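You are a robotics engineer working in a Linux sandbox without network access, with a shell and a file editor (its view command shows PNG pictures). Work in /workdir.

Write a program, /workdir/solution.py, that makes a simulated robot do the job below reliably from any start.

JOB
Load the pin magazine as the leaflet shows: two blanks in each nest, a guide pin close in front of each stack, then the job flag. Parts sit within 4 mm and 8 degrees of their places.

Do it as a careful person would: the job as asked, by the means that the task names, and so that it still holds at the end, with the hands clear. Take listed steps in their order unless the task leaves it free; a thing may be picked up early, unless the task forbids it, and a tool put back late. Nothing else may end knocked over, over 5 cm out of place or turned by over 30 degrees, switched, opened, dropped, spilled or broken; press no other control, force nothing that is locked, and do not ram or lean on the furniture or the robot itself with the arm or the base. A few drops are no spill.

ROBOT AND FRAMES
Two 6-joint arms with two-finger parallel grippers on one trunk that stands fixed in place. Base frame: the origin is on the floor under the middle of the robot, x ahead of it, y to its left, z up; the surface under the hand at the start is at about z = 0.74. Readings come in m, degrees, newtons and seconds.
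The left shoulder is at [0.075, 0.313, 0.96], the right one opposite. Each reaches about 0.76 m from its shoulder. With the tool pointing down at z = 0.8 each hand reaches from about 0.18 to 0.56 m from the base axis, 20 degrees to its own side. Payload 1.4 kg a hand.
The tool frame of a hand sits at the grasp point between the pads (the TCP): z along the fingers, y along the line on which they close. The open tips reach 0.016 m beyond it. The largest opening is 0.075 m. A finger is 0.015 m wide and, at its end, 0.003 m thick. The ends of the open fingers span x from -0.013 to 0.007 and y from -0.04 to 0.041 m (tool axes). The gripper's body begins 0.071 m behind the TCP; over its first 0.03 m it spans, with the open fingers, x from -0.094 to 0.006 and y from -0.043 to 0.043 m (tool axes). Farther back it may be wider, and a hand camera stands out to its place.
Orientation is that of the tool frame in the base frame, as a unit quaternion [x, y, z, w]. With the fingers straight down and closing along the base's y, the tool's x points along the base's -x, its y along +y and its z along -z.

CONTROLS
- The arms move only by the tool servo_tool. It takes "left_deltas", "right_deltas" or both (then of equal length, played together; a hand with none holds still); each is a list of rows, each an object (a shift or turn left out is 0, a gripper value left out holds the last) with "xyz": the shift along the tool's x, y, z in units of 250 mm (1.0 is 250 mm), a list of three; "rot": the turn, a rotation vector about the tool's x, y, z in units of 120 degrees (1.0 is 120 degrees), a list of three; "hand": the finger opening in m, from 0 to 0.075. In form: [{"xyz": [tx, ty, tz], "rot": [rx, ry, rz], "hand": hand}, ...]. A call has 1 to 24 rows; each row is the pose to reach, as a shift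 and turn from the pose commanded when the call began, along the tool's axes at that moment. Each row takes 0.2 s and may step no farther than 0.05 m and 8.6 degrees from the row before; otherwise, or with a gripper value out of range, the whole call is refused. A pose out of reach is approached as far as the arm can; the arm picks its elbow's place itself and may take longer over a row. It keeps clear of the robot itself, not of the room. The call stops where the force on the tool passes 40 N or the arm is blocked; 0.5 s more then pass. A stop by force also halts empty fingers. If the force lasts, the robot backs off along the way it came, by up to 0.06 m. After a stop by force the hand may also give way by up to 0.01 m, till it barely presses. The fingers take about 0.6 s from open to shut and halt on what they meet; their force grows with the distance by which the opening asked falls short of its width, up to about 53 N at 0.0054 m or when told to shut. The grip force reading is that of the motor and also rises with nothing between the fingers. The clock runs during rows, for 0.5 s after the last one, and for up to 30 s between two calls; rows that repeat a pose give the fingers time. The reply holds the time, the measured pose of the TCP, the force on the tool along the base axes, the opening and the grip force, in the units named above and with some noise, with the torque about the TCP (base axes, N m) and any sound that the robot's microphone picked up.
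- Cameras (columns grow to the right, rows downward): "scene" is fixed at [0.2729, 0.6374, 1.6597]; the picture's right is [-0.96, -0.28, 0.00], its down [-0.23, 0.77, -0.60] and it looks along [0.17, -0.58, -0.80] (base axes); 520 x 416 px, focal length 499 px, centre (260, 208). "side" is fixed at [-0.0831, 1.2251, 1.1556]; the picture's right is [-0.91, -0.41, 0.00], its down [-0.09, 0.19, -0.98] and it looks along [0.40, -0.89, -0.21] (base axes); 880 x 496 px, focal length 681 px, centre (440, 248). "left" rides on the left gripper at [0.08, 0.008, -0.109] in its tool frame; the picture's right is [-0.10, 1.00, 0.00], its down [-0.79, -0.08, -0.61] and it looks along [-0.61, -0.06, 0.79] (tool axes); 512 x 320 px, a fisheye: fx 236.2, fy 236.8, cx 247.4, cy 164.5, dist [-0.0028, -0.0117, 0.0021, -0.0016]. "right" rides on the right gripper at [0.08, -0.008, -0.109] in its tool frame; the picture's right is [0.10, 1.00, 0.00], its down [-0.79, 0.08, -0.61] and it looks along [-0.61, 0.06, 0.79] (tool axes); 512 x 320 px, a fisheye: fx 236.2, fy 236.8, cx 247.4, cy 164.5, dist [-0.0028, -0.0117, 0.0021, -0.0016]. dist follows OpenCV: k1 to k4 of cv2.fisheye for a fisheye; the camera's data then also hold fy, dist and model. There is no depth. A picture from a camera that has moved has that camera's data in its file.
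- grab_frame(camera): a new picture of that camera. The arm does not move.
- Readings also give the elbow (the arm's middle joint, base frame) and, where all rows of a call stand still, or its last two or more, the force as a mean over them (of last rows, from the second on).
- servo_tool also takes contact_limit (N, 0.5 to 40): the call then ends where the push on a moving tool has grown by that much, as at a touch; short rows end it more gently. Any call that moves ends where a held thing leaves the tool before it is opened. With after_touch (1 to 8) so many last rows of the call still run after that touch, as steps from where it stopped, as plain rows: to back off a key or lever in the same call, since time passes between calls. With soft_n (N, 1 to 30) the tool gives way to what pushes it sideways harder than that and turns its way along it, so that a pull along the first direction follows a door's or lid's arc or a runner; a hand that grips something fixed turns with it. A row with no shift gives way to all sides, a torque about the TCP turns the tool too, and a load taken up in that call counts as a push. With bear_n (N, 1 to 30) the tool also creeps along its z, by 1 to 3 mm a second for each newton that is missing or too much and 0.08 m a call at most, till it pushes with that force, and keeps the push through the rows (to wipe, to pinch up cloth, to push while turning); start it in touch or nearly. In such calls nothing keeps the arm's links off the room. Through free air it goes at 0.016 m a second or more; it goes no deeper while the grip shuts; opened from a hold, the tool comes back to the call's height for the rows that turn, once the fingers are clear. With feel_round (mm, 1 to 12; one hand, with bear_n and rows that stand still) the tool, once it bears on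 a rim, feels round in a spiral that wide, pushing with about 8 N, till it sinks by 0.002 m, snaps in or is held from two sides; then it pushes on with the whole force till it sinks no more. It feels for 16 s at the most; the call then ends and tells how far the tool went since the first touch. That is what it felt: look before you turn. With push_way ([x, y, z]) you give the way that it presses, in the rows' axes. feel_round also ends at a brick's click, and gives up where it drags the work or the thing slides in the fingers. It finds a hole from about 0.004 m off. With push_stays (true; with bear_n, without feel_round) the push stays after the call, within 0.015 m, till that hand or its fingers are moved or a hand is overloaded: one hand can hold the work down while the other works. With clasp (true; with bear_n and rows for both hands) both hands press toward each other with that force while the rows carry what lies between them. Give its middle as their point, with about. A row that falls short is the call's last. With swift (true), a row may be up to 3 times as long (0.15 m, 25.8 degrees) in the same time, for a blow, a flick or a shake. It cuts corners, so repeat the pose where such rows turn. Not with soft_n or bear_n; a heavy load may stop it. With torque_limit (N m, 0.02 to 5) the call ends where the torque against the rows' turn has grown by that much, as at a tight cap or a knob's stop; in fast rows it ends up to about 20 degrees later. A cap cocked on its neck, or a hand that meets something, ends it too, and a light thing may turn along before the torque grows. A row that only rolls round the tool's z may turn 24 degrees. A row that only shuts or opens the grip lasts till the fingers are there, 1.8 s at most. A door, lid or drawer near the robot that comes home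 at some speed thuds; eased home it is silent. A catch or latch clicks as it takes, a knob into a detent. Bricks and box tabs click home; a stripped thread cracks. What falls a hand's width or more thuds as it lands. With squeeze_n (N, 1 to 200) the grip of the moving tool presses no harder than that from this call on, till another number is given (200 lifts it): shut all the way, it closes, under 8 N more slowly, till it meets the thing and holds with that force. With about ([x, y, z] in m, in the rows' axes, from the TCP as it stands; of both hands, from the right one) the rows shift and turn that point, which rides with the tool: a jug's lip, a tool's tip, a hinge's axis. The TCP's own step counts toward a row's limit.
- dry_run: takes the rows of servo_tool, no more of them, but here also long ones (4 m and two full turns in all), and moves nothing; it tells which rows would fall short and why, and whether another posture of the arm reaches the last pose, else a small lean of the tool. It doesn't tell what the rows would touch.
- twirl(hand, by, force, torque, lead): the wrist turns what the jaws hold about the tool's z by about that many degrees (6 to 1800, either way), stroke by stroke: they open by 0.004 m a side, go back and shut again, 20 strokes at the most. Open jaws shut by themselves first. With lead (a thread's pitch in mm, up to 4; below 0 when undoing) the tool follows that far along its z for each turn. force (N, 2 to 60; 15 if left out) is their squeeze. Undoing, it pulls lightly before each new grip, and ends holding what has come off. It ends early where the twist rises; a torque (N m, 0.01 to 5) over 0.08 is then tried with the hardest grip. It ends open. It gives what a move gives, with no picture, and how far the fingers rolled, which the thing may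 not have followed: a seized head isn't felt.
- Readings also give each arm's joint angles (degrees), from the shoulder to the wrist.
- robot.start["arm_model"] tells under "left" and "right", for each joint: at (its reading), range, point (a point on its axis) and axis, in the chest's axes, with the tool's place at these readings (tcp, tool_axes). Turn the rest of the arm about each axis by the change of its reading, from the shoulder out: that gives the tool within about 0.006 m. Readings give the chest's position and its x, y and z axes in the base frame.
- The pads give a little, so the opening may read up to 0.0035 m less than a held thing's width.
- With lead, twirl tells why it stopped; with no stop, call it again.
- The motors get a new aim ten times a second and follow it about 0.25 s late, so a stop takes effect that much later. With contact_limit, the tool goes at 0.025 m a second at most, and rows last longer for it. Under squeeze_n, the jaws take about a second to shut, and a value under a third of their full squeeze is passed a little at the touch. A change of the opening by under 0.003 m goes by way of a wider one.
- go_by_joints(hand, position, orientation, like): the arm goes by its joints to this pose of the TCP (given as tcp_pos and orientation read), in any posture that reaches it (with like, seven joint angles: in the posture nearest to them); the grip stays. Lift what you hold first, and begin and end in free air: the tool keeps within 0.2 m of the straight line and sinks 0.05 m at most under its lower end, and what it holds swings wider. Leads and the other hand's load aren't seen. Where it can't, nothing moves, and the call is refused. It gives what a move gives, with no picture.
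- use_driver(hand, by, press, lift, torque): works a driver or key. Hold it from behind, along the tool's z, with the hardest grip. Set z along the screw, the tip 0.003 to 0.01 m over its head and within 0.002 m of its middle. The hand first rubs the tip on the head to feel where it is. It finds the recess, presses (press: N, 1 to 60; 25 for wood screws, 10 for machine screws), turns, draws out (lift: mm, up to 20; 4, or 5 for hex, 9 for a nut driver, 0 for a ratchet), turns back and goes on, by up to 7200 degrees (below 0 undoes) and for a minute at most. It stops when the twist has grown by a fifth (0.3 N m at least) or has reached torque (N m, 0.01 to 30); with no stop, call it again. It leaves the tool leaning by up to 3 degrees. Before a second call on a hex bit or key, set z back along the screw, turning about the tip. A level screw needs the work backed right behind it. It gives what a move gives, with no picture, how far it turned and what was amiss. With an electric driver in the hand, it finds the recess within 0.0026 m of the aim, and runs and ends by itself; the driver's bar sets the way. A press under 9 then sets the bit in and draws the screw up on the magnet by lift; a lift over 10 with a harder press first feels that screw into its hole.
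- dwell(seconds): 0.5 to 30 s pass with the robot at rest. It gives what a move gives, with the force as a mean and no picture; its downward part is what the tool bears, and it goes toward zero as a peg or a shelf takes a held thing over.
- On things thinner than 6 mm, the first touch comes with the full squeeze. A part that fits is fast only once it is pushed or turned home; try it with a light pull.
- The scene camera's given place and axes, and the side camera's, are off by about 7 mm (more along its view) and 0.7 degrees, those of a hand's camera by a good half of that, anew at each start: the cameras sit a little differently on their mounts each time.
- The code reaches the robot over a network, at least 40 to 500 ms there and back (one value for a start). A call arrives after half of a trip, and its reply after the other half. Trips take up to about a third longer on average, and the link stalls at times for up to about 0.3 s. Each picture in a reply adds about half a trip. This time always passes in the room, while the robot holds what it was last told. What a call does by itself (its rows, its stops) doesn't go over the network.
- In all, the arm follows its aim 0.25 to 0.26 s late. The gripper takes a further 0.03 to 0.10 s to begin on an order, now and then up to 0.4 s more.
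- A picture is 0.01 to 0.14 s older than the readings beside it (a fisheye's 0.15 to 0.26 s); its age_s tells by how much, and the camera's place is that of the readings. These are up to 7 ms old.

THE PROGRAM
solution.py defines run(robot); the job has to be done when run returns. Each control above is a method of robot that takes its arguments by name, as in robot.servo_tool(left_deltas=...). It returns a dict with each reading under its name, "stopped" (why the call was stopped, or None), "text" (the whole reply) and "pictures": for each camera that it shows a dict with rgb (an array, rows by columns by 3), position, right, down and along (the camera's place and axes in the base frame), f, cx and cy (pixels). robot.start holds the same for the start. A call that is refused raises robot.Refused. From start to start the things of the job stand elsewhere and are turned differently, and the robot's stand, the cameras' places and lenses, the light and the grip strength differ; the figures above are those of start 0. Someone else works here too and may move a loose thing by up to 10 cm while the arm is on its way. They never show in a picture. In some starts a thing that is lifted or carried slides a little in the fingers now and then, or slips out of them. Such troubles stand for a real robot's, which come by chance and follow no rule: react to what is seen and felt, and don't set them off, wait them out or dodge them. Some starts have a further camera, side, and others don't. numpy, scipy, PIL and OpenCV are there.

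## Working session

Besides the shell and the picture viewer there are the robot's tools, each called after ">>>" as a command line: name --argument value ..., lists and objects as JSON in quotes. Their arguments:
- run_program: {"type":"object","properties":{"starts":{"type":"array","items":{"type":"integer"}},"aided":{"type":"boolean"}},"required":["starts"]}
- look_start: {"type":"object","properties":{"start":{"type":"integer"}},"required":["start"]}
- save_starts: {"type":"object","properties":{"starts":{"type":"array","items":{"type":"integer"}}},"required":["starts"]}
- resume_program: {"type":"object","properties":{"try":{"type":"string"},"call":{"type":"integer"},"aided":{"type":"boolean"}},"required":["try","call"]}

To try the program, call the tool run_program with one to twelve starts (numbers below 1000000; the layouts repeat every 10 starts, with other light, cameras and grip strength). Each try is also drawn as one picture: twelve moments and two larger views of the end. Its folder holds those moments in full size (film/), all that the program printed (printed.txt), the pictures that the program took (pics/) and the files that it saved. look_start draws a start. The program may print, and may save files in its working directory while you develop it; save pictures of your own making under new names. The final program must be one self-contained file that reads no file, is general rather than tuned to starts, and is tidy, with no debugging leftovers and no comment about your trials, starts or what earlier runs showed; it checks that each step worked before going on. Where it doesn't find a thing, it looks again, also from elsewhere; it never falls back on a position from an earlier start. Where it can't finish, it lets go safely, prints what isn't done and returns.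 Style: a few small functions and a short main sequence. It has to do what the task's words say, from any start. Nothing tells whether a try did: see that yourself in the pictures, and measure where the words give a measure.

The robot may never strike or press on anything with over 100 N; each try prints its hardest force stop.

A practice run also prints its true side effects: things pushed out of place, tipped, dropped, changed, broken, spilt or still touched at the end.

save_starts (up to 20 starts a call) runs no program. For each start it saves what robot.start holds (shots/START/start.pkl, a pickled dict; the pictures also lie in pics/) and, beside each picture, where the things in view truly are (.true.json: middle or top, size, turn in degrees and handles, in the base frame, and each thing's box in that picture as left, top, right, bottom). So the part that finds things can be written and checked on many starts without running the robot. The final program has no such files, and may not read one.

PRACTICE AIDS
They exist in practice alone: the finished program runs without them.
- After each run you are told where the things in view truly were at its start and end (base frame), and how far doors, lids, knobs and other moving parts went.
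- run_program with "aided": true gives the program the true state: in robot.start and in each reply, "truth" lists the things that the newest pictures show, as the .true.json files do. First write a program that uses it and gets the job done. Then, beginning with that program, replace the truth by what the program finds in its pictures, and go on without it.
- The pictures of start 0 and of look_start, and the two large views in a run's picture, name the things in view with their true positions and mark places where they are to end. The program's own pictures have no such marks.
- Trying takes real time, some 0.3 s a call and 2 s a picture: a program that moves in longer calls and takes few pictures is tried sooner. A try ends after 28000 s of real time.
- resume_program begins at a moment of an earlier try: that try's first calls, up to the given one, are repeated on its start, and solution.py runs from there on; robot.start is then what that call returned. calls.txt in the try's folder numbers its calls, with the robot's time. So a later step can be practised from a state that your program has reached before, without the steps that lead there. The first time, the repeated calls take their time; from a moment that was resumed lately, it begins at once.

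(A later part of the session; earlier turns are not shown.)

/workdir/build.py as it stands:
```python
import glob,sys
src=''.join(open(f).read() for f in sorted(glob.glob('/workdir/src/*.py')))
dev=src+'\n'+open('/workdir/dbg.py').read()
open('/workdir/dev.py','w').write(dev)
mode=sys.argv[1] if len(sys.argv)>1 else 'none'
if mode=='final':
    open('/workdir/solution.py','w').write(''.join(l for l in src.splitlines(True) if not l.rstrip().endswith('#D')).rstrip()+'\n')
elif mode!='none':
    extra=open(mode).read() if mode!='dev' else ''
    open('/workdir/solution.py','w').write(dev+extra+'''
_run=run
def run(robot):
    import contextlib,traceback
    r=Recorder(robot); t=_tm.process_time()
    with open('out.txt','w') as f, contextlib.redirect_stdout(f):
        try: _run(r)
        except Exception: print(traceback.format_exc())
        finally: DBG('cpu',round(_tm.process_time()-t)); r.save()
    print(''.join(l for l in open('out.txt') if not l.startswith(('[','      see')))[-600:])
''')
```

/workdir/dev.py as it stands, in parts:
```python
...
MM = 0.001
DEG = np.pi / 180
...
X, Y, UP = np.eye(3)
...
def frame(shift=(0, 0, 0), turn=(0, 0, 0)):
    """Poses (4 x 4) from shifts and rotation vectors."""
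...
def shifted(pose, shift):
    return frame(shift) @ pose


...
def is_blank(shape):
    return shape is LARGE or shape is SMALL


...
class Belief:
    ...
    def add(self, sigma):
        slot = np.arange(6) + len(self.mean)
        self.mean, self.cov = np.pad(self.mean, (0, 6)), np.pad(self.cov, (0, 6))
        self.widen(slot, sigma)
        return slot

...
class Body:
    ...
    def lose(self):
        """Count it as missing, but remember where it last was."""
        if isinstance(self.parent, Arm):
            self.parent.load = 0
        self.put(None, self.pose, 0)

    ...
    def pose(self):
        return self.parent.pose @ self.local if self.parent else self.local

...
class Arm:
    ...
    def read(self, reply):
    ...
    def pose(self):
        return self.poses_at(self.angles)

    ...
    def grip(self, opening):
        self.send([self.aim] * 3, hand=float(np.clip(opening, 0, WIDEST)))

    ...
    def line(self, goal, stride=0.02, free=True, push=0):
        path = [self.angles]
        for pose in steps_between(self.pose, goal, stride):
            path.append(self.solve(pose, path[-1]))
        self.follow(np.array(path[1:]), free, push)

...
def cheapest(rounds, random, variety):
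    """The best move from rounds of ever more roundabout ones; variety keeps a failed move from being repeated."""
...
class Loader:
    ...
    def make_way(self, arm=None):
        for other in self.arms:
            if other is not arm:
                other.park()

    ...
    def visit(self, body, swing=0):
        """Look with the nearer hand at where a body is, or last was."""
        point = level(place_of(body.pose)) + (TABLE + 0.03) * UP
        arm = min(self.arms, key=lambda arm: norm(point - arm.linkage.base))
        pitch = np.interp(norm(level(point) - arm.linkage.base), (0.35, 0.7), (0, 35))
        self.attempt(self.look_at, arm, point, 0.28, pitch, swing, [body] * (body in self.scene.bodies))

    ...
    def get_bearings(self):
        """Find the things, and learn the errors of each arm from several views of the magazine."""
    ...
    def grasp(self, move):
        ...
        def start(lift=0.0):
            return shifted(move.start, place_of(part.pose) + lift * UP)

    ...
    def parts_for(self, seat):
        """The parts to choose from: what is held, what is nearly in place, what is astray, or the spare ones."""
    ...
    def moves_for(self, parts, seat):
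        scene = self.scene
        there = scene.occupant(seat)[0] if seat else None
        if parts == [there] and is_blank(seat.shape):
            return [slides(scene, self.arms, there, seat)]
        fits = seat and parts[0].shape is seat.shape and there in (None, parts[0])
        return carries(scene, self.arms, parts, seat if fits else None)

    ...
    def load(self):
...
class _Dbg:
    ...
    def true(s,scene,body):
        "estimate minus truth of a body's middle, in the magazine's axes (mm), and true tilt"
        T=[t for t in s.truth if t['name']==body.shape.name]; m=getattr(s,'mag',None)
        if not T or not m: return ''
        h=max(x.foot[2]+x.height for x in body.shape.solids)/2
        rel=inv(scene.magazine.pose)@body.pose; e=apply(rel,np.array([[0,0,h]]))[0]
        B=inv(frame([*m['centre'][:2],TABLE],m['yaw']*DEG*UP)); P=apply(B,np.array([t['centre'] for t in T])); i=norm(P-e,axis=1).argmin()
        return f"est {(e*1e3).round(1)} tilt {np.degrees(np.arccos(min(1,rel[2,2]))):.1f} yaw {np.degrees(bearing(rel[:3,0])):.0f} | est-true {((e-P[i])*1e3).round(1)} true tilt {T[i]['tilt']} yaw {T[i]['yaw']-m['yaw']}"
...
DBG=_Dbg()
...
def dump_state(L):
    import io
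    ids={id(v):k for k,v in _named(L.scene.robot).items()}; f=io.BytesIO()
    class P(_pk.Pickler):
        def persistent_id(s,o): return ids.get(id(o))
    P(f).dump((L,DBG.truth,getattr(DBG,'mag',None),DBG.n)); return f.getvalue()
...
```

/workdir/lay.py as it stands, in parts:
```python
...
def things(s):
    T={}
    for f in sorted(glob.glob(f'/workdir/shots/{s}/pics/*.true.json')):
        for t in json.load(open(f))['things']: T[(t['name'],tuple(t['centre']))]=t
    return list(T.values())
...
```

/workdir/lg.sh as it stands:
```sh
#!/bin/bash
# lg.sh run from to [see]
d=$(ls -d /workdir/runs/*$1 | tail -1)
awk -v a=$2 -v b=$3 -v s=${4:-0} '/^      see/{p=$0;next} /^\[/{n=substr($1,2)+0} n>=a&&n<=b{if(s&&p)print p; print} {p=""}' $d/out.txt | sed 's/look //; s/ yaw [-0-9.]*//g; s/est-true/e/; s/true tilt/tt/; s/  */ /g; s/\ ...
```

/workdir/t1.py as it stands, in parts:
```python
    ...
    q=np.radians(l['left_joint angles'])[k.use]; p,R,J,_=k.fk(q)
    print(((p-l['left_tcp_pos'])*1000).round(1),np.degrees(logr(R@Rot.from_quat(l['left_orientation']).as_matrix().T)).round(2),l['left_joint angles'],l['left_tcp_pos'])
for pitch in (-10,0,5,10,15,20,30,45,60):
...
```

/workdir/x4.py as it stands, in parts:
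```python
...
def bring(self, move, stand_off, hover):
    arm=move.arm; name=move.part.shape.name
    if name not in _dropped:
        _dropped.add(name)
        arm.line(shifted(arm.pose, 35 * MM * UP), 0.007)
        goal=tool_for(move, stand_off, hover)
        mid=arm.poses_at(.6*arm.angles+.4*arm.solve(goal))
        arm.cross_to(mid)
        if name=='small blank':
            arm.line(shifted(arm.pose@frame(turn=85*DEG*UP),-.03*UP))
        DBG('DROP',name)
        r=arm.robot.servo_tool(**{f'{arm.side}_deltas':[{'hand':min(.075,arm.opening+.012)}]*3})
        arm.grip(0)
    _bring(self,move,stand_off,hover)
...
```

```bash
cd /workdir && python ov.py 026_start39 100,143,147,150 && ./lg.sh 026_start39 95 150 1 170 | cut -c1-170 | head -50; sed -n '/^# ---.* outlines/,$p' src/1_geometry.py; grep -n -A12 "^def laid_down\|^def is_lying\|^def in_hole" src/1_geometry.py
```

```text
[95] SETBACK grip the small blank is no longer between the fingers
Setback: the small blank is no longer between the fingers.
 see ma0.88/1.1/387 ra0.92/0.4/60 la0.96/0.2/27 sm0.91/1.5/33 jo0.89/0.4/27 sm!0.71/0.7/35 sm!0.19/0.2/31 sm!0.21/0.4/29 sm!0.21/0.4/29 sm!0.19/0.6/32 sm!0.28/0.7/29 sm!0
[98] right F [-3.3 -2.8 -1.1]
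 see ma0.82/1.1/285 ra0.97/0.5/60 la0.96/0.1/23 sm!0.64/0.7/42 sm!0.27/1.0/33 sm!0.33/0.9/30 sm!0.27/0.7/33 sm!0.34/0.3/29 sm!0.37/0.3/30 sm!0.19/0.3/32 sm!0.21/0.4/33 sm
[100] FOUND small blank 0.65 est [159.9 195.6 18.] tilt 90.0 | e [-0.9 1.3 -0.] tt 90
[100] right F [-4.9 -1.6 -0.5]
[100] MOVE a free spot right 11.4 pitch 90 spin 0 tip [6. 0. 12.] off [0. 0. 0.]
 see ma0.83/1.7/89 sm0.92/0.3/50 sm!0.71/1.1/35 sm!0.74/0.4/34 sm0.77/1.1/35
[103] right est [160.4 195.5 18.] tilt 90.0 | e [-0.5 1.3 -0.] tt 90 F [-2.2 -0.5 -0.7]
 see ma0.86/0.9/80 sm0.82/0.6/65
[105] right est [160.5 195.4 18.] tilt 90.0 | e [-0.4 1.2 -0.] tt 90 F [2. 0.7 0.8]
 see (3.1) (1.4) (2.3) (3.8) (2.6) (2.1) (2.6) (0.8) ma0.85/0.6/75 sm!0.70/0.9/87 sm!0.72/0.5/87 sm0.70/0.8/87
[113] right est [160.4 195.5 18.] tilt 90.0 | e [-0.4 1.2 -0.] tt 90 F [2.5 0.1 0.7]
[114] closed 0.035 [-1.9 0.5 0.7]
 see ma0.95/1.7/267 ra0.89/0.3/35 sm0.89/0.4/87 la0.94/0.4/35 jo0.80/0.4/25
[118] right est [31.1 -218. 141.3] tilt 90.7 | e [2.4 -0.2 -0.7] tt 91 F [0.5 1.2 -1.4]
 see ma0.98/1.1/134 ra1.00/0.3/28 sm!0.79/0.7/87 sm!0.78/0.5/87 sm0.80/0.7/87 gu1.00/0.3/17 jo0.86/0.3/29 la0.97/0.5/34
[120] right est [25.5 -218.7 32.4] tilt 89.8 | e [1.8 -0.4 -0.6] tt 90 F [0.3 1.3 0.8]
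 see (3.9) (1.2) ma0.97/0.9/114 ra1.00/0.3/28 sm!0.74/0.5/87 sm!0.75/0.4/87 sm0.72/0.5/87 gu0.96/0.6/23 jo0.83/0.2/29 la0.96/0.7/24
[123] right est [10.8 -224.3 22.8] tilt 89.4 | e [2.1 -0. -0.2] tt 89 F [-1. -3.1 0.8]
 see ma0.99/0.9/125 ra0.96/0.4/28 sm!0.79/0.6/71 sm!0.79/0.4/71 sm0.80/0.6/71 jo0.83/0.3/29 la0.97/0.2/34
[128] right est [8.2 -225.5 18.] tilt 90.0 | e [2.4 -0.3 -0.] tt 90 F [-0.9 -0.3 -1.3]
[128] MOVE the lower blank of nest 2 left 1.1 pitch 52 spin 0 tip [-0.5 0. 12.] off [0. 0. 0.]
 see ma0.94/2.2/380 ra0.97/0.3/29 sm!0.73/2.4/48 sm!0.71/1.6/48 sm0.73/2.4/48 la0.95/0.2/38
[135] left est [10.1 -232.8 18.] tilt 90.0 | e [4.3 -7.6 -0.] tt 90 F [-0.5 1.5 0.]
 see ma0.98/1.3/148 sm!0.59/0.8/64 sm!0.62/0.3/64
[137] left est [10.1 -232.8 18.] tilt 90.0 | e [4.2 -7.6 -0.] tt 90 F [-0.2 1.1 2.1]
 see ma0.98/0.5/149 sm!0.58/1.5/64 sm!0.61/0.4/64
[138] left est [10.1 -232.8 18.] tilt 90.0 | e [4.2 -7.6 -0.] tt 90 F [-0.2 1.1 2.1]
[138] SETBACK work_on the small blank does not show clearly
Setback: the small blank does not show clearly.
 see ma0.93/1.0/103 ra1.00/0.5/62 gu0.97/0.4/31 jo0.92/0.2/26 la0.96/0.4/25 gu0.94/0.5/31 gu0.96/0.3/26 sm!0.59/1.3/39 sm!0.17/0.7/29 sm!0.21/0.6/29 sm!0.28/0.7/29 sm!0.4
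[141] left F [1.3 -2.1 1.1]
 see ma0.99/0.7/69 ra1.00/0.3/44 gu1.00/0.4/31 gu0.94/0.3/31 gu0.97/0.4/31 sm!0.54/1.2/39 sm!0.17/0.1/29 sm!0.07/0.5/29 sm!0.10/0.2/29 sm!0.47/0.5/30 sm!0.24/0.8/25 sm!0.
[143] FOUND small blank 0.49 est [8.4 -225. 18.] tilt 90.0 | e [2.5 0.2 -0.] tt 90
[143] left F [1.2 -2. 0.5]
[143] MOVE the lower blank of nest 2 left 1.3 pitch 56 spin 0 tip [0.1 0. 12.] off [0. 0. 0.]
 see ma0.95/1.7/367 ra1.00/0.4/23 sm!0.60/2.5/48 sm!0.58/1.6/48 sm!0.58/2.5/48 la0.97/0.3/39
[146] left est [8.4 -225. 18.] tilt 90.0 | e [2.5 0.2 -0.] tt 90 F [-1.2 2.5 -0.5]
 see ma0.94/1.5/368 ra1.00/0.4/23 sm!0.67/2.5/48 sm!0.69/1.6/48 sm0.65/2.5/48 la0.97/0.2/39
[147] left est [9.8 -232.7 18.] tilt 90.0 | e [3.9 -7.5 -0.] tt 90 F [-1.2 2.5 -0.5]
 see ma0.94/0.6/159 sm!0.58/0.7/66 sm!0.67/1.3/66
[149] left est [9.8 -232.7 18.] tilt 90.0 | e [3.9 -7.5 -0.] tt 90 F [1.2 -0.2 0.9]
 see ma0.95/0.7/158 sm!0.58/0.8/64 sm!0.58/0.6/64
[150] left est [9.7 -232.7 18.] tilt 90.0 | e [3.9 -7.5 -0.] tt 90 F [1.2 -0.2 0.9]
[150] SETBACK work_on the small blank does not show clearly
Setback: the small blank does not show clearly.
# ---------------------------------------------------------------- outlines
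# An outline has one row for each edge point: place, tangent, outward direction and polarity
# (1: brighter outside, -1: darker outside, 0: any change of colour).

def edge_rows(points, tangent, outward, polarity):
    return np.column_stack([*np.broadcast_arrays(points, tangent, outward), np.full(len(points), polarity)])


def line_edge(a, b, outward, step, polarity=0):
    count = max(2, int(norm(b - a) / step))
    return edge_rows(a + np.outer(np.arange(count) + 0.5, b - a) / count, unit(b - a), outward, polarity)


def arc_edge(centre, radius, middle, half_angle, step, polarity=0):
    count = max(3, int(2 * half_angle * radius / step))
    out = heading(middle + half_angle * ((2 * np.arange(count) + 1) / count - 1))
    return edge_rows(centre + radius * out, np.cross(UP, out), out, polarity)


def rod_outline(solid, eye, step):
    radius, (width, depth), to_eye = solid.half[0], solid.chamfer, eye - solid.foot
    near, facing = bearing(to_eye), np.arccos(min(radius / norm(to_eye[:2]), 0.95))
    rows = []
    for out in heading(near + np.array([-facing, facing])):
        foot = solid.foot + radius * out
        rows.append(line_edge(foot + depth * UP, foot + (solid.height - depth) * UP, out, step))
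    ends, top = [(0, -1), (solid.height, 1)], solid.foot + solid.height * UP
    if depth > 2 * MM and norm(eye - top) < 0.16:  # the chamfer's near edges show better than the far rim
        rows += [arc_edge(top, radius - width, near, 0.9, step), arc_edge(top - depth * UP, radius, near, 0.9, step)]
        ends, step = ends[:1], 0.7 * step
    for z, sign in ends:
        beyond = sign * (to_eye[2] - z)
        middle, half_angle = (near + np.pi, np.pi - facing) if beyond > 0 else (near, facing)
        rim = arc_edge(solid.foot + (z - sign * depth) * UP, radius, middle, 0.9 * half_angle, step)
        out = rim[:, 6:9]
        chamfer_seen = depth * (out @ to_eye - radius) + width * beyond > 0
        rim[:, :3] += (chamfer_seen != (beyond > 0))[:, None] * (sign * depth * UP - width * out)
        rim[:, 6:9] += sign * UP
        rows.append(rim)
    return np.vstack(rows)


def box_outline(solid, eye, step, dark):
    corners = solid.foot + np.array([(-1, -1, 0), (1, -1, 0), (1, 1, 0), (-1, 1, 0)]) * np.r_[solid.half, 0]
    faces, top = np.array([-Y, X, Y, -X]), solid.height * UP
    seen = ((eye - corners) * faces).sum(1) > 0
    from_above = eye[2] > solid.foot[2] + solid.height
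    rows = []
    for i, (a, b) in enumerate(zip(corners, np.roll(corners, -1, 0))):
        if seen[i]:
            rows += [line_edge(a, b, faces[i], step, dark), line_edge(a + top, b + top, faces[i], 2 * step, -dark)]
        elif from_above:
            rows.append(line_edge(a + top, b + top, faces[i], step, dark))
        if seen[i] != seen[i - 1]:
            rows.append(line_edge(a, a + top, faces[i] + faces[i - 1], step, dark))
    return np.vstack(rows)


def holes_outline(holes, step):
    rows = np.vstack([arc_edge(hole, HOLE_RADIUS, 0, np.pi, step, 1) for hole in holes])
    to_neighbour = np.sort(norm(rows[:, None, :3] - holes, axis=2), 1)[:, 1]
    return rows[to_neighbour > HOLE_RADIUS + 4.5 * MM]


def fingers_outline(opening):
    rows = []
    for side in (1, -1):
        inner = np.column_stack([FINGER_SLANT, np.full(len(FINGER_Z), side * opening / 2), FINGER_Z])
        outer = inner * [0, 1, 1] + TIP[0] * X + np.outer(side * FINGER_THICKNESS, Y)
        inner = np.vstack([inner[2:], TIP + side * opening / 2 * Y])
        for chain, out in ((outer[1:], side * Y), (inner, -side * Y)):
            rows += [line_edge(a, b, out, 2 * MM, 1) for a, b in zip(chain, chain[1:])]
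    return np.vstack(rows)


141:def is_lying(pose):
142-    return pose[2, 2] < 0.6
143-
144-
145:def in_hole(thing):
146-    """Whether a part, or a seat, is a pin's or the flag's in the magazine or the rack."""
147-    return not is_blank(thing.shape) and thing.parent.shape is not None
148-
149-
150:def laid_down(shape):
151-    """The pose of a part that lies along x with its middle over the origin, and the box of its lower half."""
152-    top = shape.solids[-1]
153-    length, radius = top.foot[2] + top.height, shape.solids[0].half[0]
154-    pose = frame((-length / 2, 0, radius), np.pi / 2 * Y) @ frame(turn=np.pi / 2 * UP)
155-    return pose, box((0, 0, 0), length / MM, (top.half[0] + radius) / MM, 1.2 * radius / MM)
156-
157-
158-def seats_of(magazine):
159-    """The places to fill, in the leaflet's order."""
160-    nests = [(n, NESTS[n - 1], shape, row) for shape, row, numbers in
161-             ((LARGE, OUTER_ROW, (1, 4)), (SMALL, INNER_ROW, (2, 3))) for n in numbers]
162-    seats = []
```

View /workdir/v/a.png

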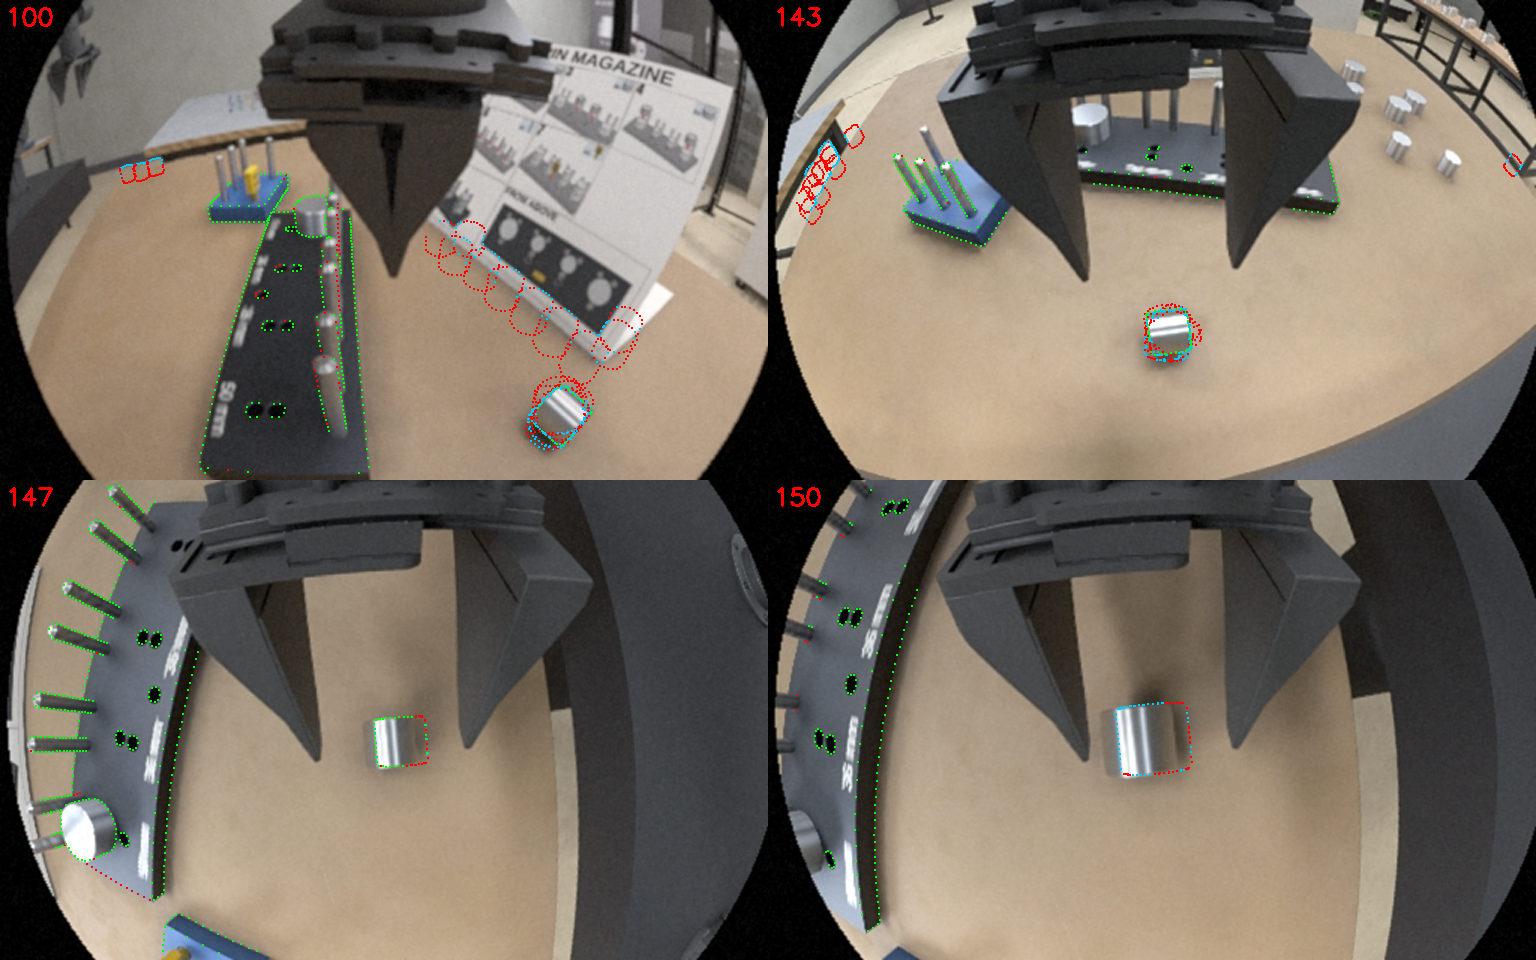

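```bash
cd /workdir && python ov.py 026_start31 92,96,100,102,145,150, && cp v/a.png v/b.png && python ov.py 026_start36 98,104,107,123,169,177, && python - <<'E'
import cv2,numpy as np
cv2.imwrite('/workdir/v/a.png',np.vstack([cv2.imread('/workdir/v/b.png'),cv2.imread('/workdir/v/a.png')]))
E
```

```text
(no output)
```

View /workdir/v/a.png

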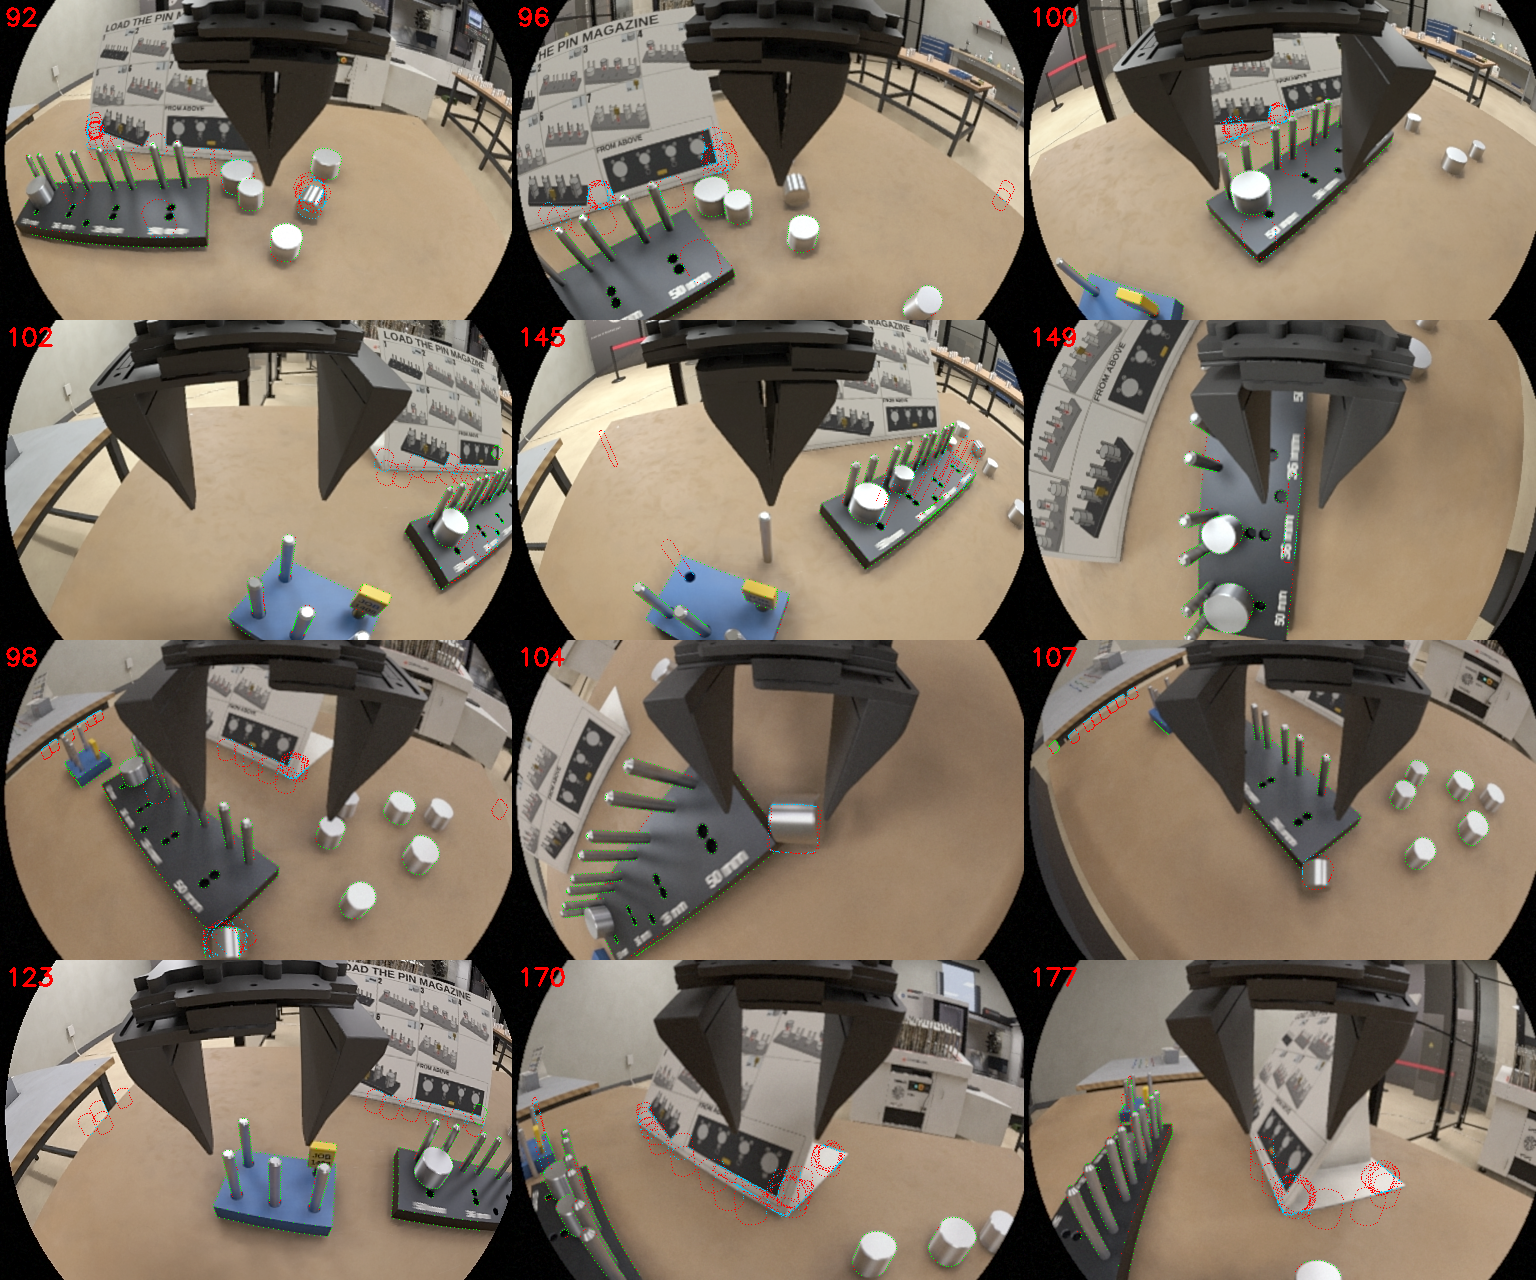

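```bash
cd /workdir && grep -h heard runs/01*/out.txt runs/02[0-5]*/out.txt | cut -c1-150 | head; cat > x5.py <<'E'

def run(robot):
    L=Loader(robot); L.get_bearings(); sc=L.scene; rnd=np.random.default_rng(int(abs(robot.start['left_tcp_pos'][0])*1e5))
    sc.survey=lambda view:None
    for i in (12,8,9,10,11,2,3,2):
        seat=sc.seats[i]
        try:
            move=cheapest(L.moves_for(L.parts_for(seat),seat),rnd,0); arm,part=move.arm,move.part
            L.make_way(arm); L.grasp(move)
            h=rnd.uniform(40,85); off=rnd.normal(0,2,2)
            arm.line(shifted(arm.pose,35*MM*UP),.007)
            arm.line(shifted(arm.pose@frame(turn=is_blank(part.shape)*(i==2)*25*DEG*Y),np.r_[off,h-35]*MM),.007)
            DBG('DROP',part.shape.name,round(h),off)
            robot.servo_tool(**{f'{arm.side}_deltas':[{'hand':arm.opening+.004}]*3})
            part.lose(); arm.grip(0)
            DBG.states[DBG.n]=dump_state_no(L); DBG('PART',sc.things.index(part))
            for swing in (0,35,-35): L.visit(part,swing)
            DBG('RESULT',[(t['name'][:2],t['centre'],t['tilt']) for t in DBG.truth if t['name']==part.shape.name and norm(np.array(t['centre'][:2])-part.pose[:2,3])<.2])
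        except Setback as e: DBG('SETBACK',e)
    L.make_way()
def dump_state_no(L):
    s=L.scene.__dict__.pop('survey'); d=dump_state(L); L.scene.survey=s; return d
E
python build.py x5.py; python - <<'E'
import json,glob
for s in range(10):
    for f in sorted(glob.glob(f'/workdir/shots/{s}/pics/*scene.true.json')+glob.glob(f'/workdir/shots/{s}/*scene.true.json')):
        T=json.load(open(f)); T=T if isinstance(T,list) else T.get('things',T)
        print(s,[{k:v for k,v in t.items() if k not in('name','box')} for t in T if 'leaf' in t['name']])
E
```

```text
0 []
1 []
2 []
3 []
4 []
5 []
6 []
7 []
8 []
9 []
```

>>> run_program --starts '[33,35,37,38,40,42]' --aided true

```text
start 33: the program ran to its end; ended at 376 s after 181 calls; force stops 0; side effects: none; picture: runs/027_start33/film.png
truly, at the start (base frame, m): pin magazine middle [0.53, 0.138, 0.789], turned -8.0 degrees; large blank middle [0.42, 0.013, 0.756], turned -98.0 degrees; large blank middle [0.67, -0.292, 0.756], turned -72.0 degrees; small blank middle [0.437, -0.08, 0.756], turned 37.0 degrees; small blank middle [0.719, -0.105, 0.756], turned -70.0 degrees; small blank middle [0.639, -0.06, 0.756], turned -24.0 degrees; small blank middle [0.486, -0.289, 0.756], turned 41.0 degrees; large blank middle [0.705, -0.209, 0.756], turned 21.0 degrees; large blank middle [0.525, -0.116, 0.756], turned 17.0 degrees; guide pin middle [0.5, 0.541, 0.792], turned -102.0 degrees; guide pin middle [0.49, 0.497, 0.792], turned -102.0 degrees; guide pin middle [0.481, 0.453, 0.792], turned -102.0 degrees; guide pin middle [0.549, 0.53, 0.792], turned -102.0 degrees; job flag middle [0.53, 0.442, 0.781], turned -102.0 degrees; pin rack middle [0.515, 0.492, 0.753], turned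 -102.0 degrees
truly, at the end (base frame, m): pin magazine middle [0.53, 0.138, 0.789], turned -8.0 degrees; large blank middle [0.42, 0.013, 0.756], turned -98.0 degrees; large blank middle [0.67, -0.292, 0.756], turned -72.0 degrees; small blank middle [0.408, -0.092, 0.756], turned 37.0 degrees; small blank middle [0.719, -0.105, 0.756], turned -70.0 degrees; small blank middle [0.634, -0.063, 0.756], turned -24.0 degrees; small blank middle [0.487, -0.29, 0.756], turned 41.0 degrees; large blank middle [0.705, -0.209, 0.756], turned 21.0 degrees; large blank middle [0.525, -0.116, 0.756], turned 17.0 degrees; guide pin middle [0.5, 0.541, 0.792], turned -78.0 degrees; guide pin middle [0.491, 0.497, 0.792], turned -100.0 degrees; guide pin middle [0.522, 0.466, 0.772], turned -72.0 degrees; guide pin middle [0.548, 0.53, 0.792], turned -109.0 degrees; job flag middle [0.53, 0.442, 0.781], turned -103.0 degrees
 1043, in park
    self.cross_to(goal)
    ~~~~~~~~~~~~~^^^^^^
  File "solution.py", line 1028, in cross_to
    self.line(above)
    ~~~~~~~~~^^^^^^^
  File "solution.py", line 999, in line
    self.follow(np.array(path[1:]), free, push)
    ~~~~~~~~~~~^^^^^^^^^^^^^^^^^^^^^^^^^^^^^^^^
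  File "solution.py", line 990, in follow
    self.send(aims[1:] + aims[-1:] * 2)
    ~~~~~~~~~^^^^^^^^^^^^^^^^^^^^^^^^^^
  File "solution.py", line 970, in send
    raise Setback(f"the {self.held.shape.name} is no longer between the fingers")
<run_path>.Setback: the small blank is no longer between the fingers

start 35: the program ran to its end; ended at 354 s after 195 calls; force stops 0; side effects: none; picture: runs/027_start35/film.png
truly, at the start (base frame, m): pin magazine middle [0.533, 0.086, 0.789], turned -31.0 degrees; large blank middle [0.545, -0.142, 0.756], turned -92.0 degrees; large blank middle [0.642, -0.412, 0.756], turned -124.0 degrees; small blank middle [0.439, -0.232, 0.756], turned 47.0 degrees; small blank middle [0.681, -0.097, 0.756], turned -21.0 degrees; small blank middle [0.571, -0.253, 0.756], turned -42.0 degrees; small blank middle [0.403, -0.301, 0.756], turned -18.0 degrees; large blank middle [0.751, -0.213, 0.756], turned 11.0 degrees; large blank middle [0.658, -0.314, 0.756], turned 41.0 degrees; guide pin middle [0.494, 0.42, 0.792], turned -73.0 degrees; guide pin middle [0.507, 0.377, 0.792], turned -73.0 degrees; guide pin middle [0.52, 0.334, 0.792], turned -73.0 degrees; guide pin middle [0.541, 0.434, 0.792], turned -73.0 degrees; job flag middle [0.568, 0.348, 0.781], turned -73.0 degrees; pin rack middle [0.531, 0.384, 0.753], turned -73.0 degrees
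truly, at the end (base frame, m): pin magazine middle [0.533, 0.086, 0.789], turned -31.0 degrees; large blank middle [0.545, -0.142, 0.756], turned -92.0 degrees; large blank middle [0.642, -0.412, 0.756], turned -124.0 degrees; small blank middle [0.44, -0.231, 0.756], turned 47.0 degrees; small blank middle [0.681, -0.097, 0.756], turned -21.0 degrees; small blank middle [0.543, -0.277, 0.756], turned -42.0 degrees; small blank middle [0.388, -0.322, 0.756], turned -18.0 degrees; large blank middle [0.751, -0.213, 0.756], turned 11.0 degrees; large blank middle [0.658, -0.314, 0.756], turned 41.0 degrees; guide pin middle [0.494, 0.419, 0.792], turned -71.0 degrees; guide pin middle [0.548, 0.36, 0.772], turned -107.0 degrees; guide pin middle [0.519, 0.333, 0.792], turned -73.0 degrees; guide pin middle [0.541, 0.434, 0.792], turned -67.0 degrees; job flag middle [0.653, 0.393, 0.746], turned 111.0 degrees

start 37: the program ran to its end; ended at 374 s after 189 calls; force stops 0; side effects: none; picture: runs/027_start37/film.png
truly, at the start (base frame, m): pin magazine middle [0.494, 0.183, 0.789], turned 7.0 degrees; large blank middle [0.671, -0.02, 0.756], turned -95.0 degrees; large blank middle [0.616, -0.286, 0.756], turned -92.0 degrees; small blank middle [0.462, -0.12, 0.756], turned 166.0 degrees; small blank middle [0.602, -0.006, 0.756], turned -84.0 degrees; small blank middle [0.677, -0.103, 0.756], turned -38.0 degrees; small blank middle [0.537, -0.278, 0.756], turned -20.0 degrees; large blank middle [0.732, -0.232, 0.756], turned 37.0 degrees; large blank middle [0.624, -0.194, 0.756], turned 30.0 degrees; guide pin middle [0.504, 0.473, 0.792], turned -119.0 degrees; guide pin middle [0.482, 0.434, 0.792], turned -119.0 degrees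; guide pin middle [0.46, 0.395, 0.792], turned -119.0 degrees; guide pin middle [0.548, 0.449, 0.792], turned -119.0 degrees; job flag middle [0.504, 0.37, 0.781], turned -119.0 degrees; pin rack middle [0.504, 0.422, 0.753], turned -119.0 degrees
truly, at the end (base frame, m): pin magazine middle [0.494, 0.183, 0.789], turned 7.0 degrees; large blank middle [0.671, -0.02, 0.756], turned -95.0 degrees; large blank middle [0.616, -0.286, 0.756], turned -92.0 degrees; small blank middle [0.447, -0.143, 0.756], turned 167.0 degrees; small blank middle [0.593, -0.01, 0.756], turned -84.0 degrees; small blank middle [0.677, -0.103, 0.756], turned -38.0 degrees; small blank middle [0.477, -0.276, 0.758], turned -91.0 degrees; large blank middle [0.732, -0.232, 0.756], turned 37.0 degrees; large blank middle [0.624, -0.194, 0.756], turned 30.0 degrees; guide pin middle [0.557, 0.576, 0.746], turned 60.0 degrees; guide pin middle [0.482, 0.434, 0.792], turned -118.0 degrees; guide pin middle [0.505, 0.396, 0.772], turned -89.0 degrees; guide pin middle [0.583, 0.431, 0.764], turned -111.0 degrees; job flag middle [0.558, 0.374, 0.76], turned -86.0 degrees

start 38: the program ran to its end; ended at 371 s after 190 calls; force stops 0; side effects: none; picture: runs/027_start38/film.png
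truly, at the start (base frame, m): pin magazine middle [0.495, -0.06, 0.789], turned -153.0 degrees; large blank middle [0.385, -0.257, 0.756], turned -102.0 degrees; large blank middle [0.565, -0.432, 0.756], turned -111.0 degrees; small blank middle [0.495, -0.276, 0.756], turned 64.0 degrees; small blank middle [0.66, -0.243, 0.756], turned -37.0 degrees; small blank middle [0.555, -0.257, 0.756], turned 7.0 degrees; small blank middle [0.391, -0.338, 0.756], turned 20.0 degrees; large blank middle [0.654, -0.352, 0.756], turned -9.0 degrees; large blank middle [0.572, -0.325, 0.756], turned 1.0 degrees; guide pin middle [0.567, 0.394, 0.792], turned -101.0 degrees; guide pin middle [0.558, 0.35, 0.792], turned -101.0 degrees; guide pin middle [0.549, 0.306, 0.792], turned -101.0 degrees; guide pin middle [0.616, 0.384, 0.792], turned -101.0 degrees; job flag middle [0.598, 0.296, 0.781], turned -101.0 degrees; pin rack middle [0.582, 0.345, 0.753], turned -101.0 degrees
truly, at the end (base frame, m): pin magazine middle [0.495, -0.06, 0.789], turned -153.0 degrees; large blank middle [0.385, -0.257, 0.756], turned -102.0 degrees; large blank middle [0.565, -0.432, 0.756], turned -111.0 degrees; small blank middle [0.471, -0.273, 0.756], turned 65.0 degrees; small blank middle [0.633, -0.251, 0.756], turned -37.0 degrees; small blank middle [0.555, -0.257, 0.756], turned 7.0 degrees; small blank middle [0.383, -0.326, 0.756], turned 19.0 degrees; large blank middle [0.654, -0.352, 0.756], turned -9.0 degrees; large blank middle [0.572, -0.325, 0.756], turned 1.0 degrees; guide pin middle [0.567, 0.394, 0.792], turned -104.0 degrees; guide pin middle [0.601, 0.354, 0.772], turned -83.0 degrees; guide pin middle [0.549, 0.306, 0.792], turned -105.0 degrees; guide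 pin middle [0.615, 0.385, 0.792], turned -95.0 degrees; job flag middle [0.632, 0.275, 0.767], turned -79.0 degrees

start 40: the program ran to its end; ended at 378 s after 193 calls; force stops 0; side effects: none; picture: runs/027_start40/film.png
truly, at the start (base frame, m): pin magazine middle [0.453, 0.08, 0.789], turned -69.0 degrees; large blank middle [0.347, -0.154, 0.756], turned -89.0 degrees; large blank middle [0.539, -0.378, 0.756], turned 132.0 degrees; small blank middle [0.431, -0.25, 0.756], turned -41.0 degrees; small blank middle [0.661, -0.157, 0.756], turned 79.0 degrees; small blank middle [0.532, -0.142, 0.756], turned 10.0 degrees; small blank middle [0.337, -0.222, 0.756], turned -26.0 degrees; large blank middle [0.651, -0.268, 0.756], turned -142.0 degrees; large blank middle [0.518, -0.238, 0.756], turned 46.0 degrees; guide pin middle [0.578, 0.416, 0.792], turned -121.0 degrees; guide pin middle [0.555, 0.377, 0.792], turned -121.0 degrees; guide pin middle [0.532, 0.338, 0.792], turned -121.0 degrees; guide pin middle [0.621, 0.39, 0.792], turned -121.0 degrees; job flag middle [0.574, 0.313, 0.781], turned -121.0 degrees; pin rack middle [0.576, 0.364, 0.753], turned -121.0 degrees
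truly, at the end (base frame, m): pin magazine middle [0.453, 0.08, 0.789], turned -69.0 degrees; large blank middle [0.347, -0.152, 0.756], turned -91.0 degrees; large blank middle [0.539, -0.378, 0.756], turned 132.0 degrees; small blank middle [0.431, -0.25, 0.756], turned -41.0 degrees; small blank middle [0.638, -0.169, 0.756], turned 79.0 degrees; small blank middle [0.501, -0.126, 0.756], turned 10.0 degrees; small blank middle [0.325, -0.191, 0.756], turned -28.0 degrees; large blank middle [0.651, -0.268, 0.756], turned -142.0 degrees; large blank middle [0.518, -0.238, 0.756], turned 46.0 degrees; guide pin middle [0.588, 0.56, 0.746], turned 89.0 degrees; guide pin middle [0.555, 0.377, 0.792], turned -124.0 degrees; guide pin middle [0.531, 0.339, 0.792], turned -125.0 degrees; guide pin middle [0.687, 0.319, 0.746], turned 130.0 degrees; job flag middle [0.598, 0.285, 0.765], turned -113.0 degrees

start 42: the program ran to its end; ended at 377 s after 198 calls; force stops 0; side effects: none; picture: runs/027_start42/film.png
truly, at the start (base frame, m): pin magazine middle [0.461, -0.067, 0.789], turned -160.0 degrees; large blank middle [0.657, -0.24, 0.756], turned -127.0 degrees; large blank middle [0.614, -0.502, 0.756], turned -57.0 degrees; small blank middle [0.485, -0.282, 0.756], turned -143.0 degrees; small blank middle [0.7, -0.329, 0.756], turned -69.0 degrees; small blank middle [0.551, -0.226, 0.756], turned -48.0 degrees; small blank middle [0.538, -0.425, 0.756], turned -48.0 degrees; large blank middle [0.705, -0.412, 0.756], turned 3.0 degrees; large blank middle [0.621, -0.4, 0.756], turned 32.0 degrees; guide pin middle [0.426, 0.29, 0.792], turned -56.0 degrees; guide pin middle [0.451, 0.252, 0.792], turned -56.0 degrees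; guide pin middle [0.476, 0.215, 0.792], turned -56.0 degrees; guide pin middle [0.468, 0.318, 0.792], turned -56.0 degrees; job flag middle [0.518, 0.243, 0.781], turned -56.0 degrees; pin rack middle [0.472, 0.266, 0.753], turned -56.0 degrees
truly, at the end (base frame, m): pin magazine middle [0.461, -0.067, 0.789], turned -160.0 degrees; large blank middle [0.657, -0.24, 0.756], turned -127.0 degrees; large blank middle [0.614, -0.502, 0.756], turned -57.0 degrees; small blank middle [0.469, -0.283, 0.756], turned -143.0 degrees; small blank middle [0.7, -0.329, 0.756], turned -69.0 degrees; small blank middle [0.549, -0.251, 0.756], turned -49.0 degrees; small blank middle [0.538, -0.425, 0.756], turned -48.0 degrees; large blank middle [0.705, -0.412, 0.756], turned 3.0 degrees; large blank middle [0.621, -0.4, 0.756], turned 32.0 degrees; guide pin middle [0.308, 0.111, 0.746], turned -120.0 degrees; guide pin middle [0.451, 0.253, 0.792], turned -58.0 degrees; guide pin middle [0.477, 0.216, 0.792], turned -60.0 degrees; guide pin middle [0.467, 0.317, 0.792], turned -58.0 degrees; job flag middle [0.528, 0.201, 0.762], turned 9.0 degrees
```

```bash
cd /workdir && cat > dr.py <<'E'
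import glob,re,pickle,numpy as np
def drops(pat='runs/027_*'):
    out=[]
    for d in sorted(glob.glob(pat)):
        t=open(d+'/out.txt').read()
        for m in re.finditer(r'DROP (.*?) (\d+) \[(.*?)\].*?\[(\d+)\] PART (\d+).*?\[(\d+)\] RESULT (.*?)\n',t,re.S):
            out.append(dict(run=d[5:],name=m[1],h=int(m[2]),off=np.array(m[3].split(),float),n=int(m[4]),part=int(m[5]),end=int(m[6]),res=eval(m[7])))
    return out
if __name__=='__main__':
    import cv2
    seen=set(); ims=[]; cache={}
    for x in drops():
        odd=[r for r in x['res'] if 6<r[2]<174 and (x['run'],tuple(np.round(r[1],2))) not in seen]
        for r in odd: seen.add((x['run'],tuple(np.round(r[1],2))))
        if odd:
            print(x['run'][-2:],x['n'],x['name'],x['h'],x['off'],odd)
            if x['run'] not in cache: cache={x['run']:pickle.load(open(f"runs/{x['run']}/rec.pkl",'rb'))[1]}
            log=cache[x['run']]; i=[i for i in range(x['n'],x['end']) if log[i][0]=='grab_frame'][0]
            im=list(log[i][2]['pictures'].values())[0]['rgb'][::-1,::-1][64:,64:448].copy(); cv2.putText(im,f"{x['run'][-2:]}:{i+1}",(5,25),0,.8,(255,0,0),2); ims.append(im)
    ims+=[ims[0]*0]*(-len(ims)%4)
    cv2.imwrite('v/a.png',np.vstack([np.hstack(ims[i:i+4]) for i in range(0,len(ims),4)])[:,:,::-1])
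E
python dr.py; grep -h "SETB\|REPLY" runs/027*/out.txt | cut -c1-140
```

```text
33 83 guide pin 78 [-2.2  1.2] [('gu', [0.522, 0.466, 0.772], 90)]
35 42 job flag 55 [-6.2 -1.2] [('jo', [0.614, 0.377, 0.759], 113)]
35 125 guide pin 45 [-2.2  2. ] [('gu', [0.548, 0.36, 0.772], 90)]
37 40 job flag 69 [-0.2  3. ] [('jo', [0.558, 0.374, 0.76], 114)]
37 60 guide pin 47 [-3.4  0.9] [('gu', [0.505, 0.396, 0.772], 90)]
37 97 guide pin 81 [-2.6  0. ] [('gu', [0.557, 0.576, 0.746], 90)]
37 116 guide pin 81 [-2.4  5.1] [('gu', [0.583, 0.431, 0.764], 116)]
37 135 small blank 79 [2.  1.7] [('sm', [0.477, -0.276, 0.758], 90)]
38 42 job flag 53 [-2.7 -3.4] [('jo', [0.632, 0.275, 0.767], 109)]
38 119 guide pin 46 [-1.9 -0.5] [('gu', [0.601, 0.354, 0.772], 90)]
40 42 job flag 74 [1.9 2.9] [('jo', [0.598, 0.285, 0.765], 124)]
40 61 guide pin 45 [-1.1  3.6] [('gu', [0.687, 0.319, 0.746], 90)]
40 118 guide pin 54 [-3.5 -3.3] [('gu', [0.588, 0.56, 0.746], 90)]
42 45 job flag 65 [-3.8  3.5] [('jo', [0.528, 0.201, 0.762], 118)]
42 102 guide pin 70 [ 2.1 -1.1] [('gu', [0.308, 0.111, 0.746], 90)]
[180] REPLY {'stopped': 'stopped in row 8 (right hand): the held thing left the tool; the commanded pose is now the measured one', 'stopped 
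[180] SETBACK the right arm stopped: stopped in row 8 (right hand): the held thing left the tool; the commanded pose is now the measured one
```

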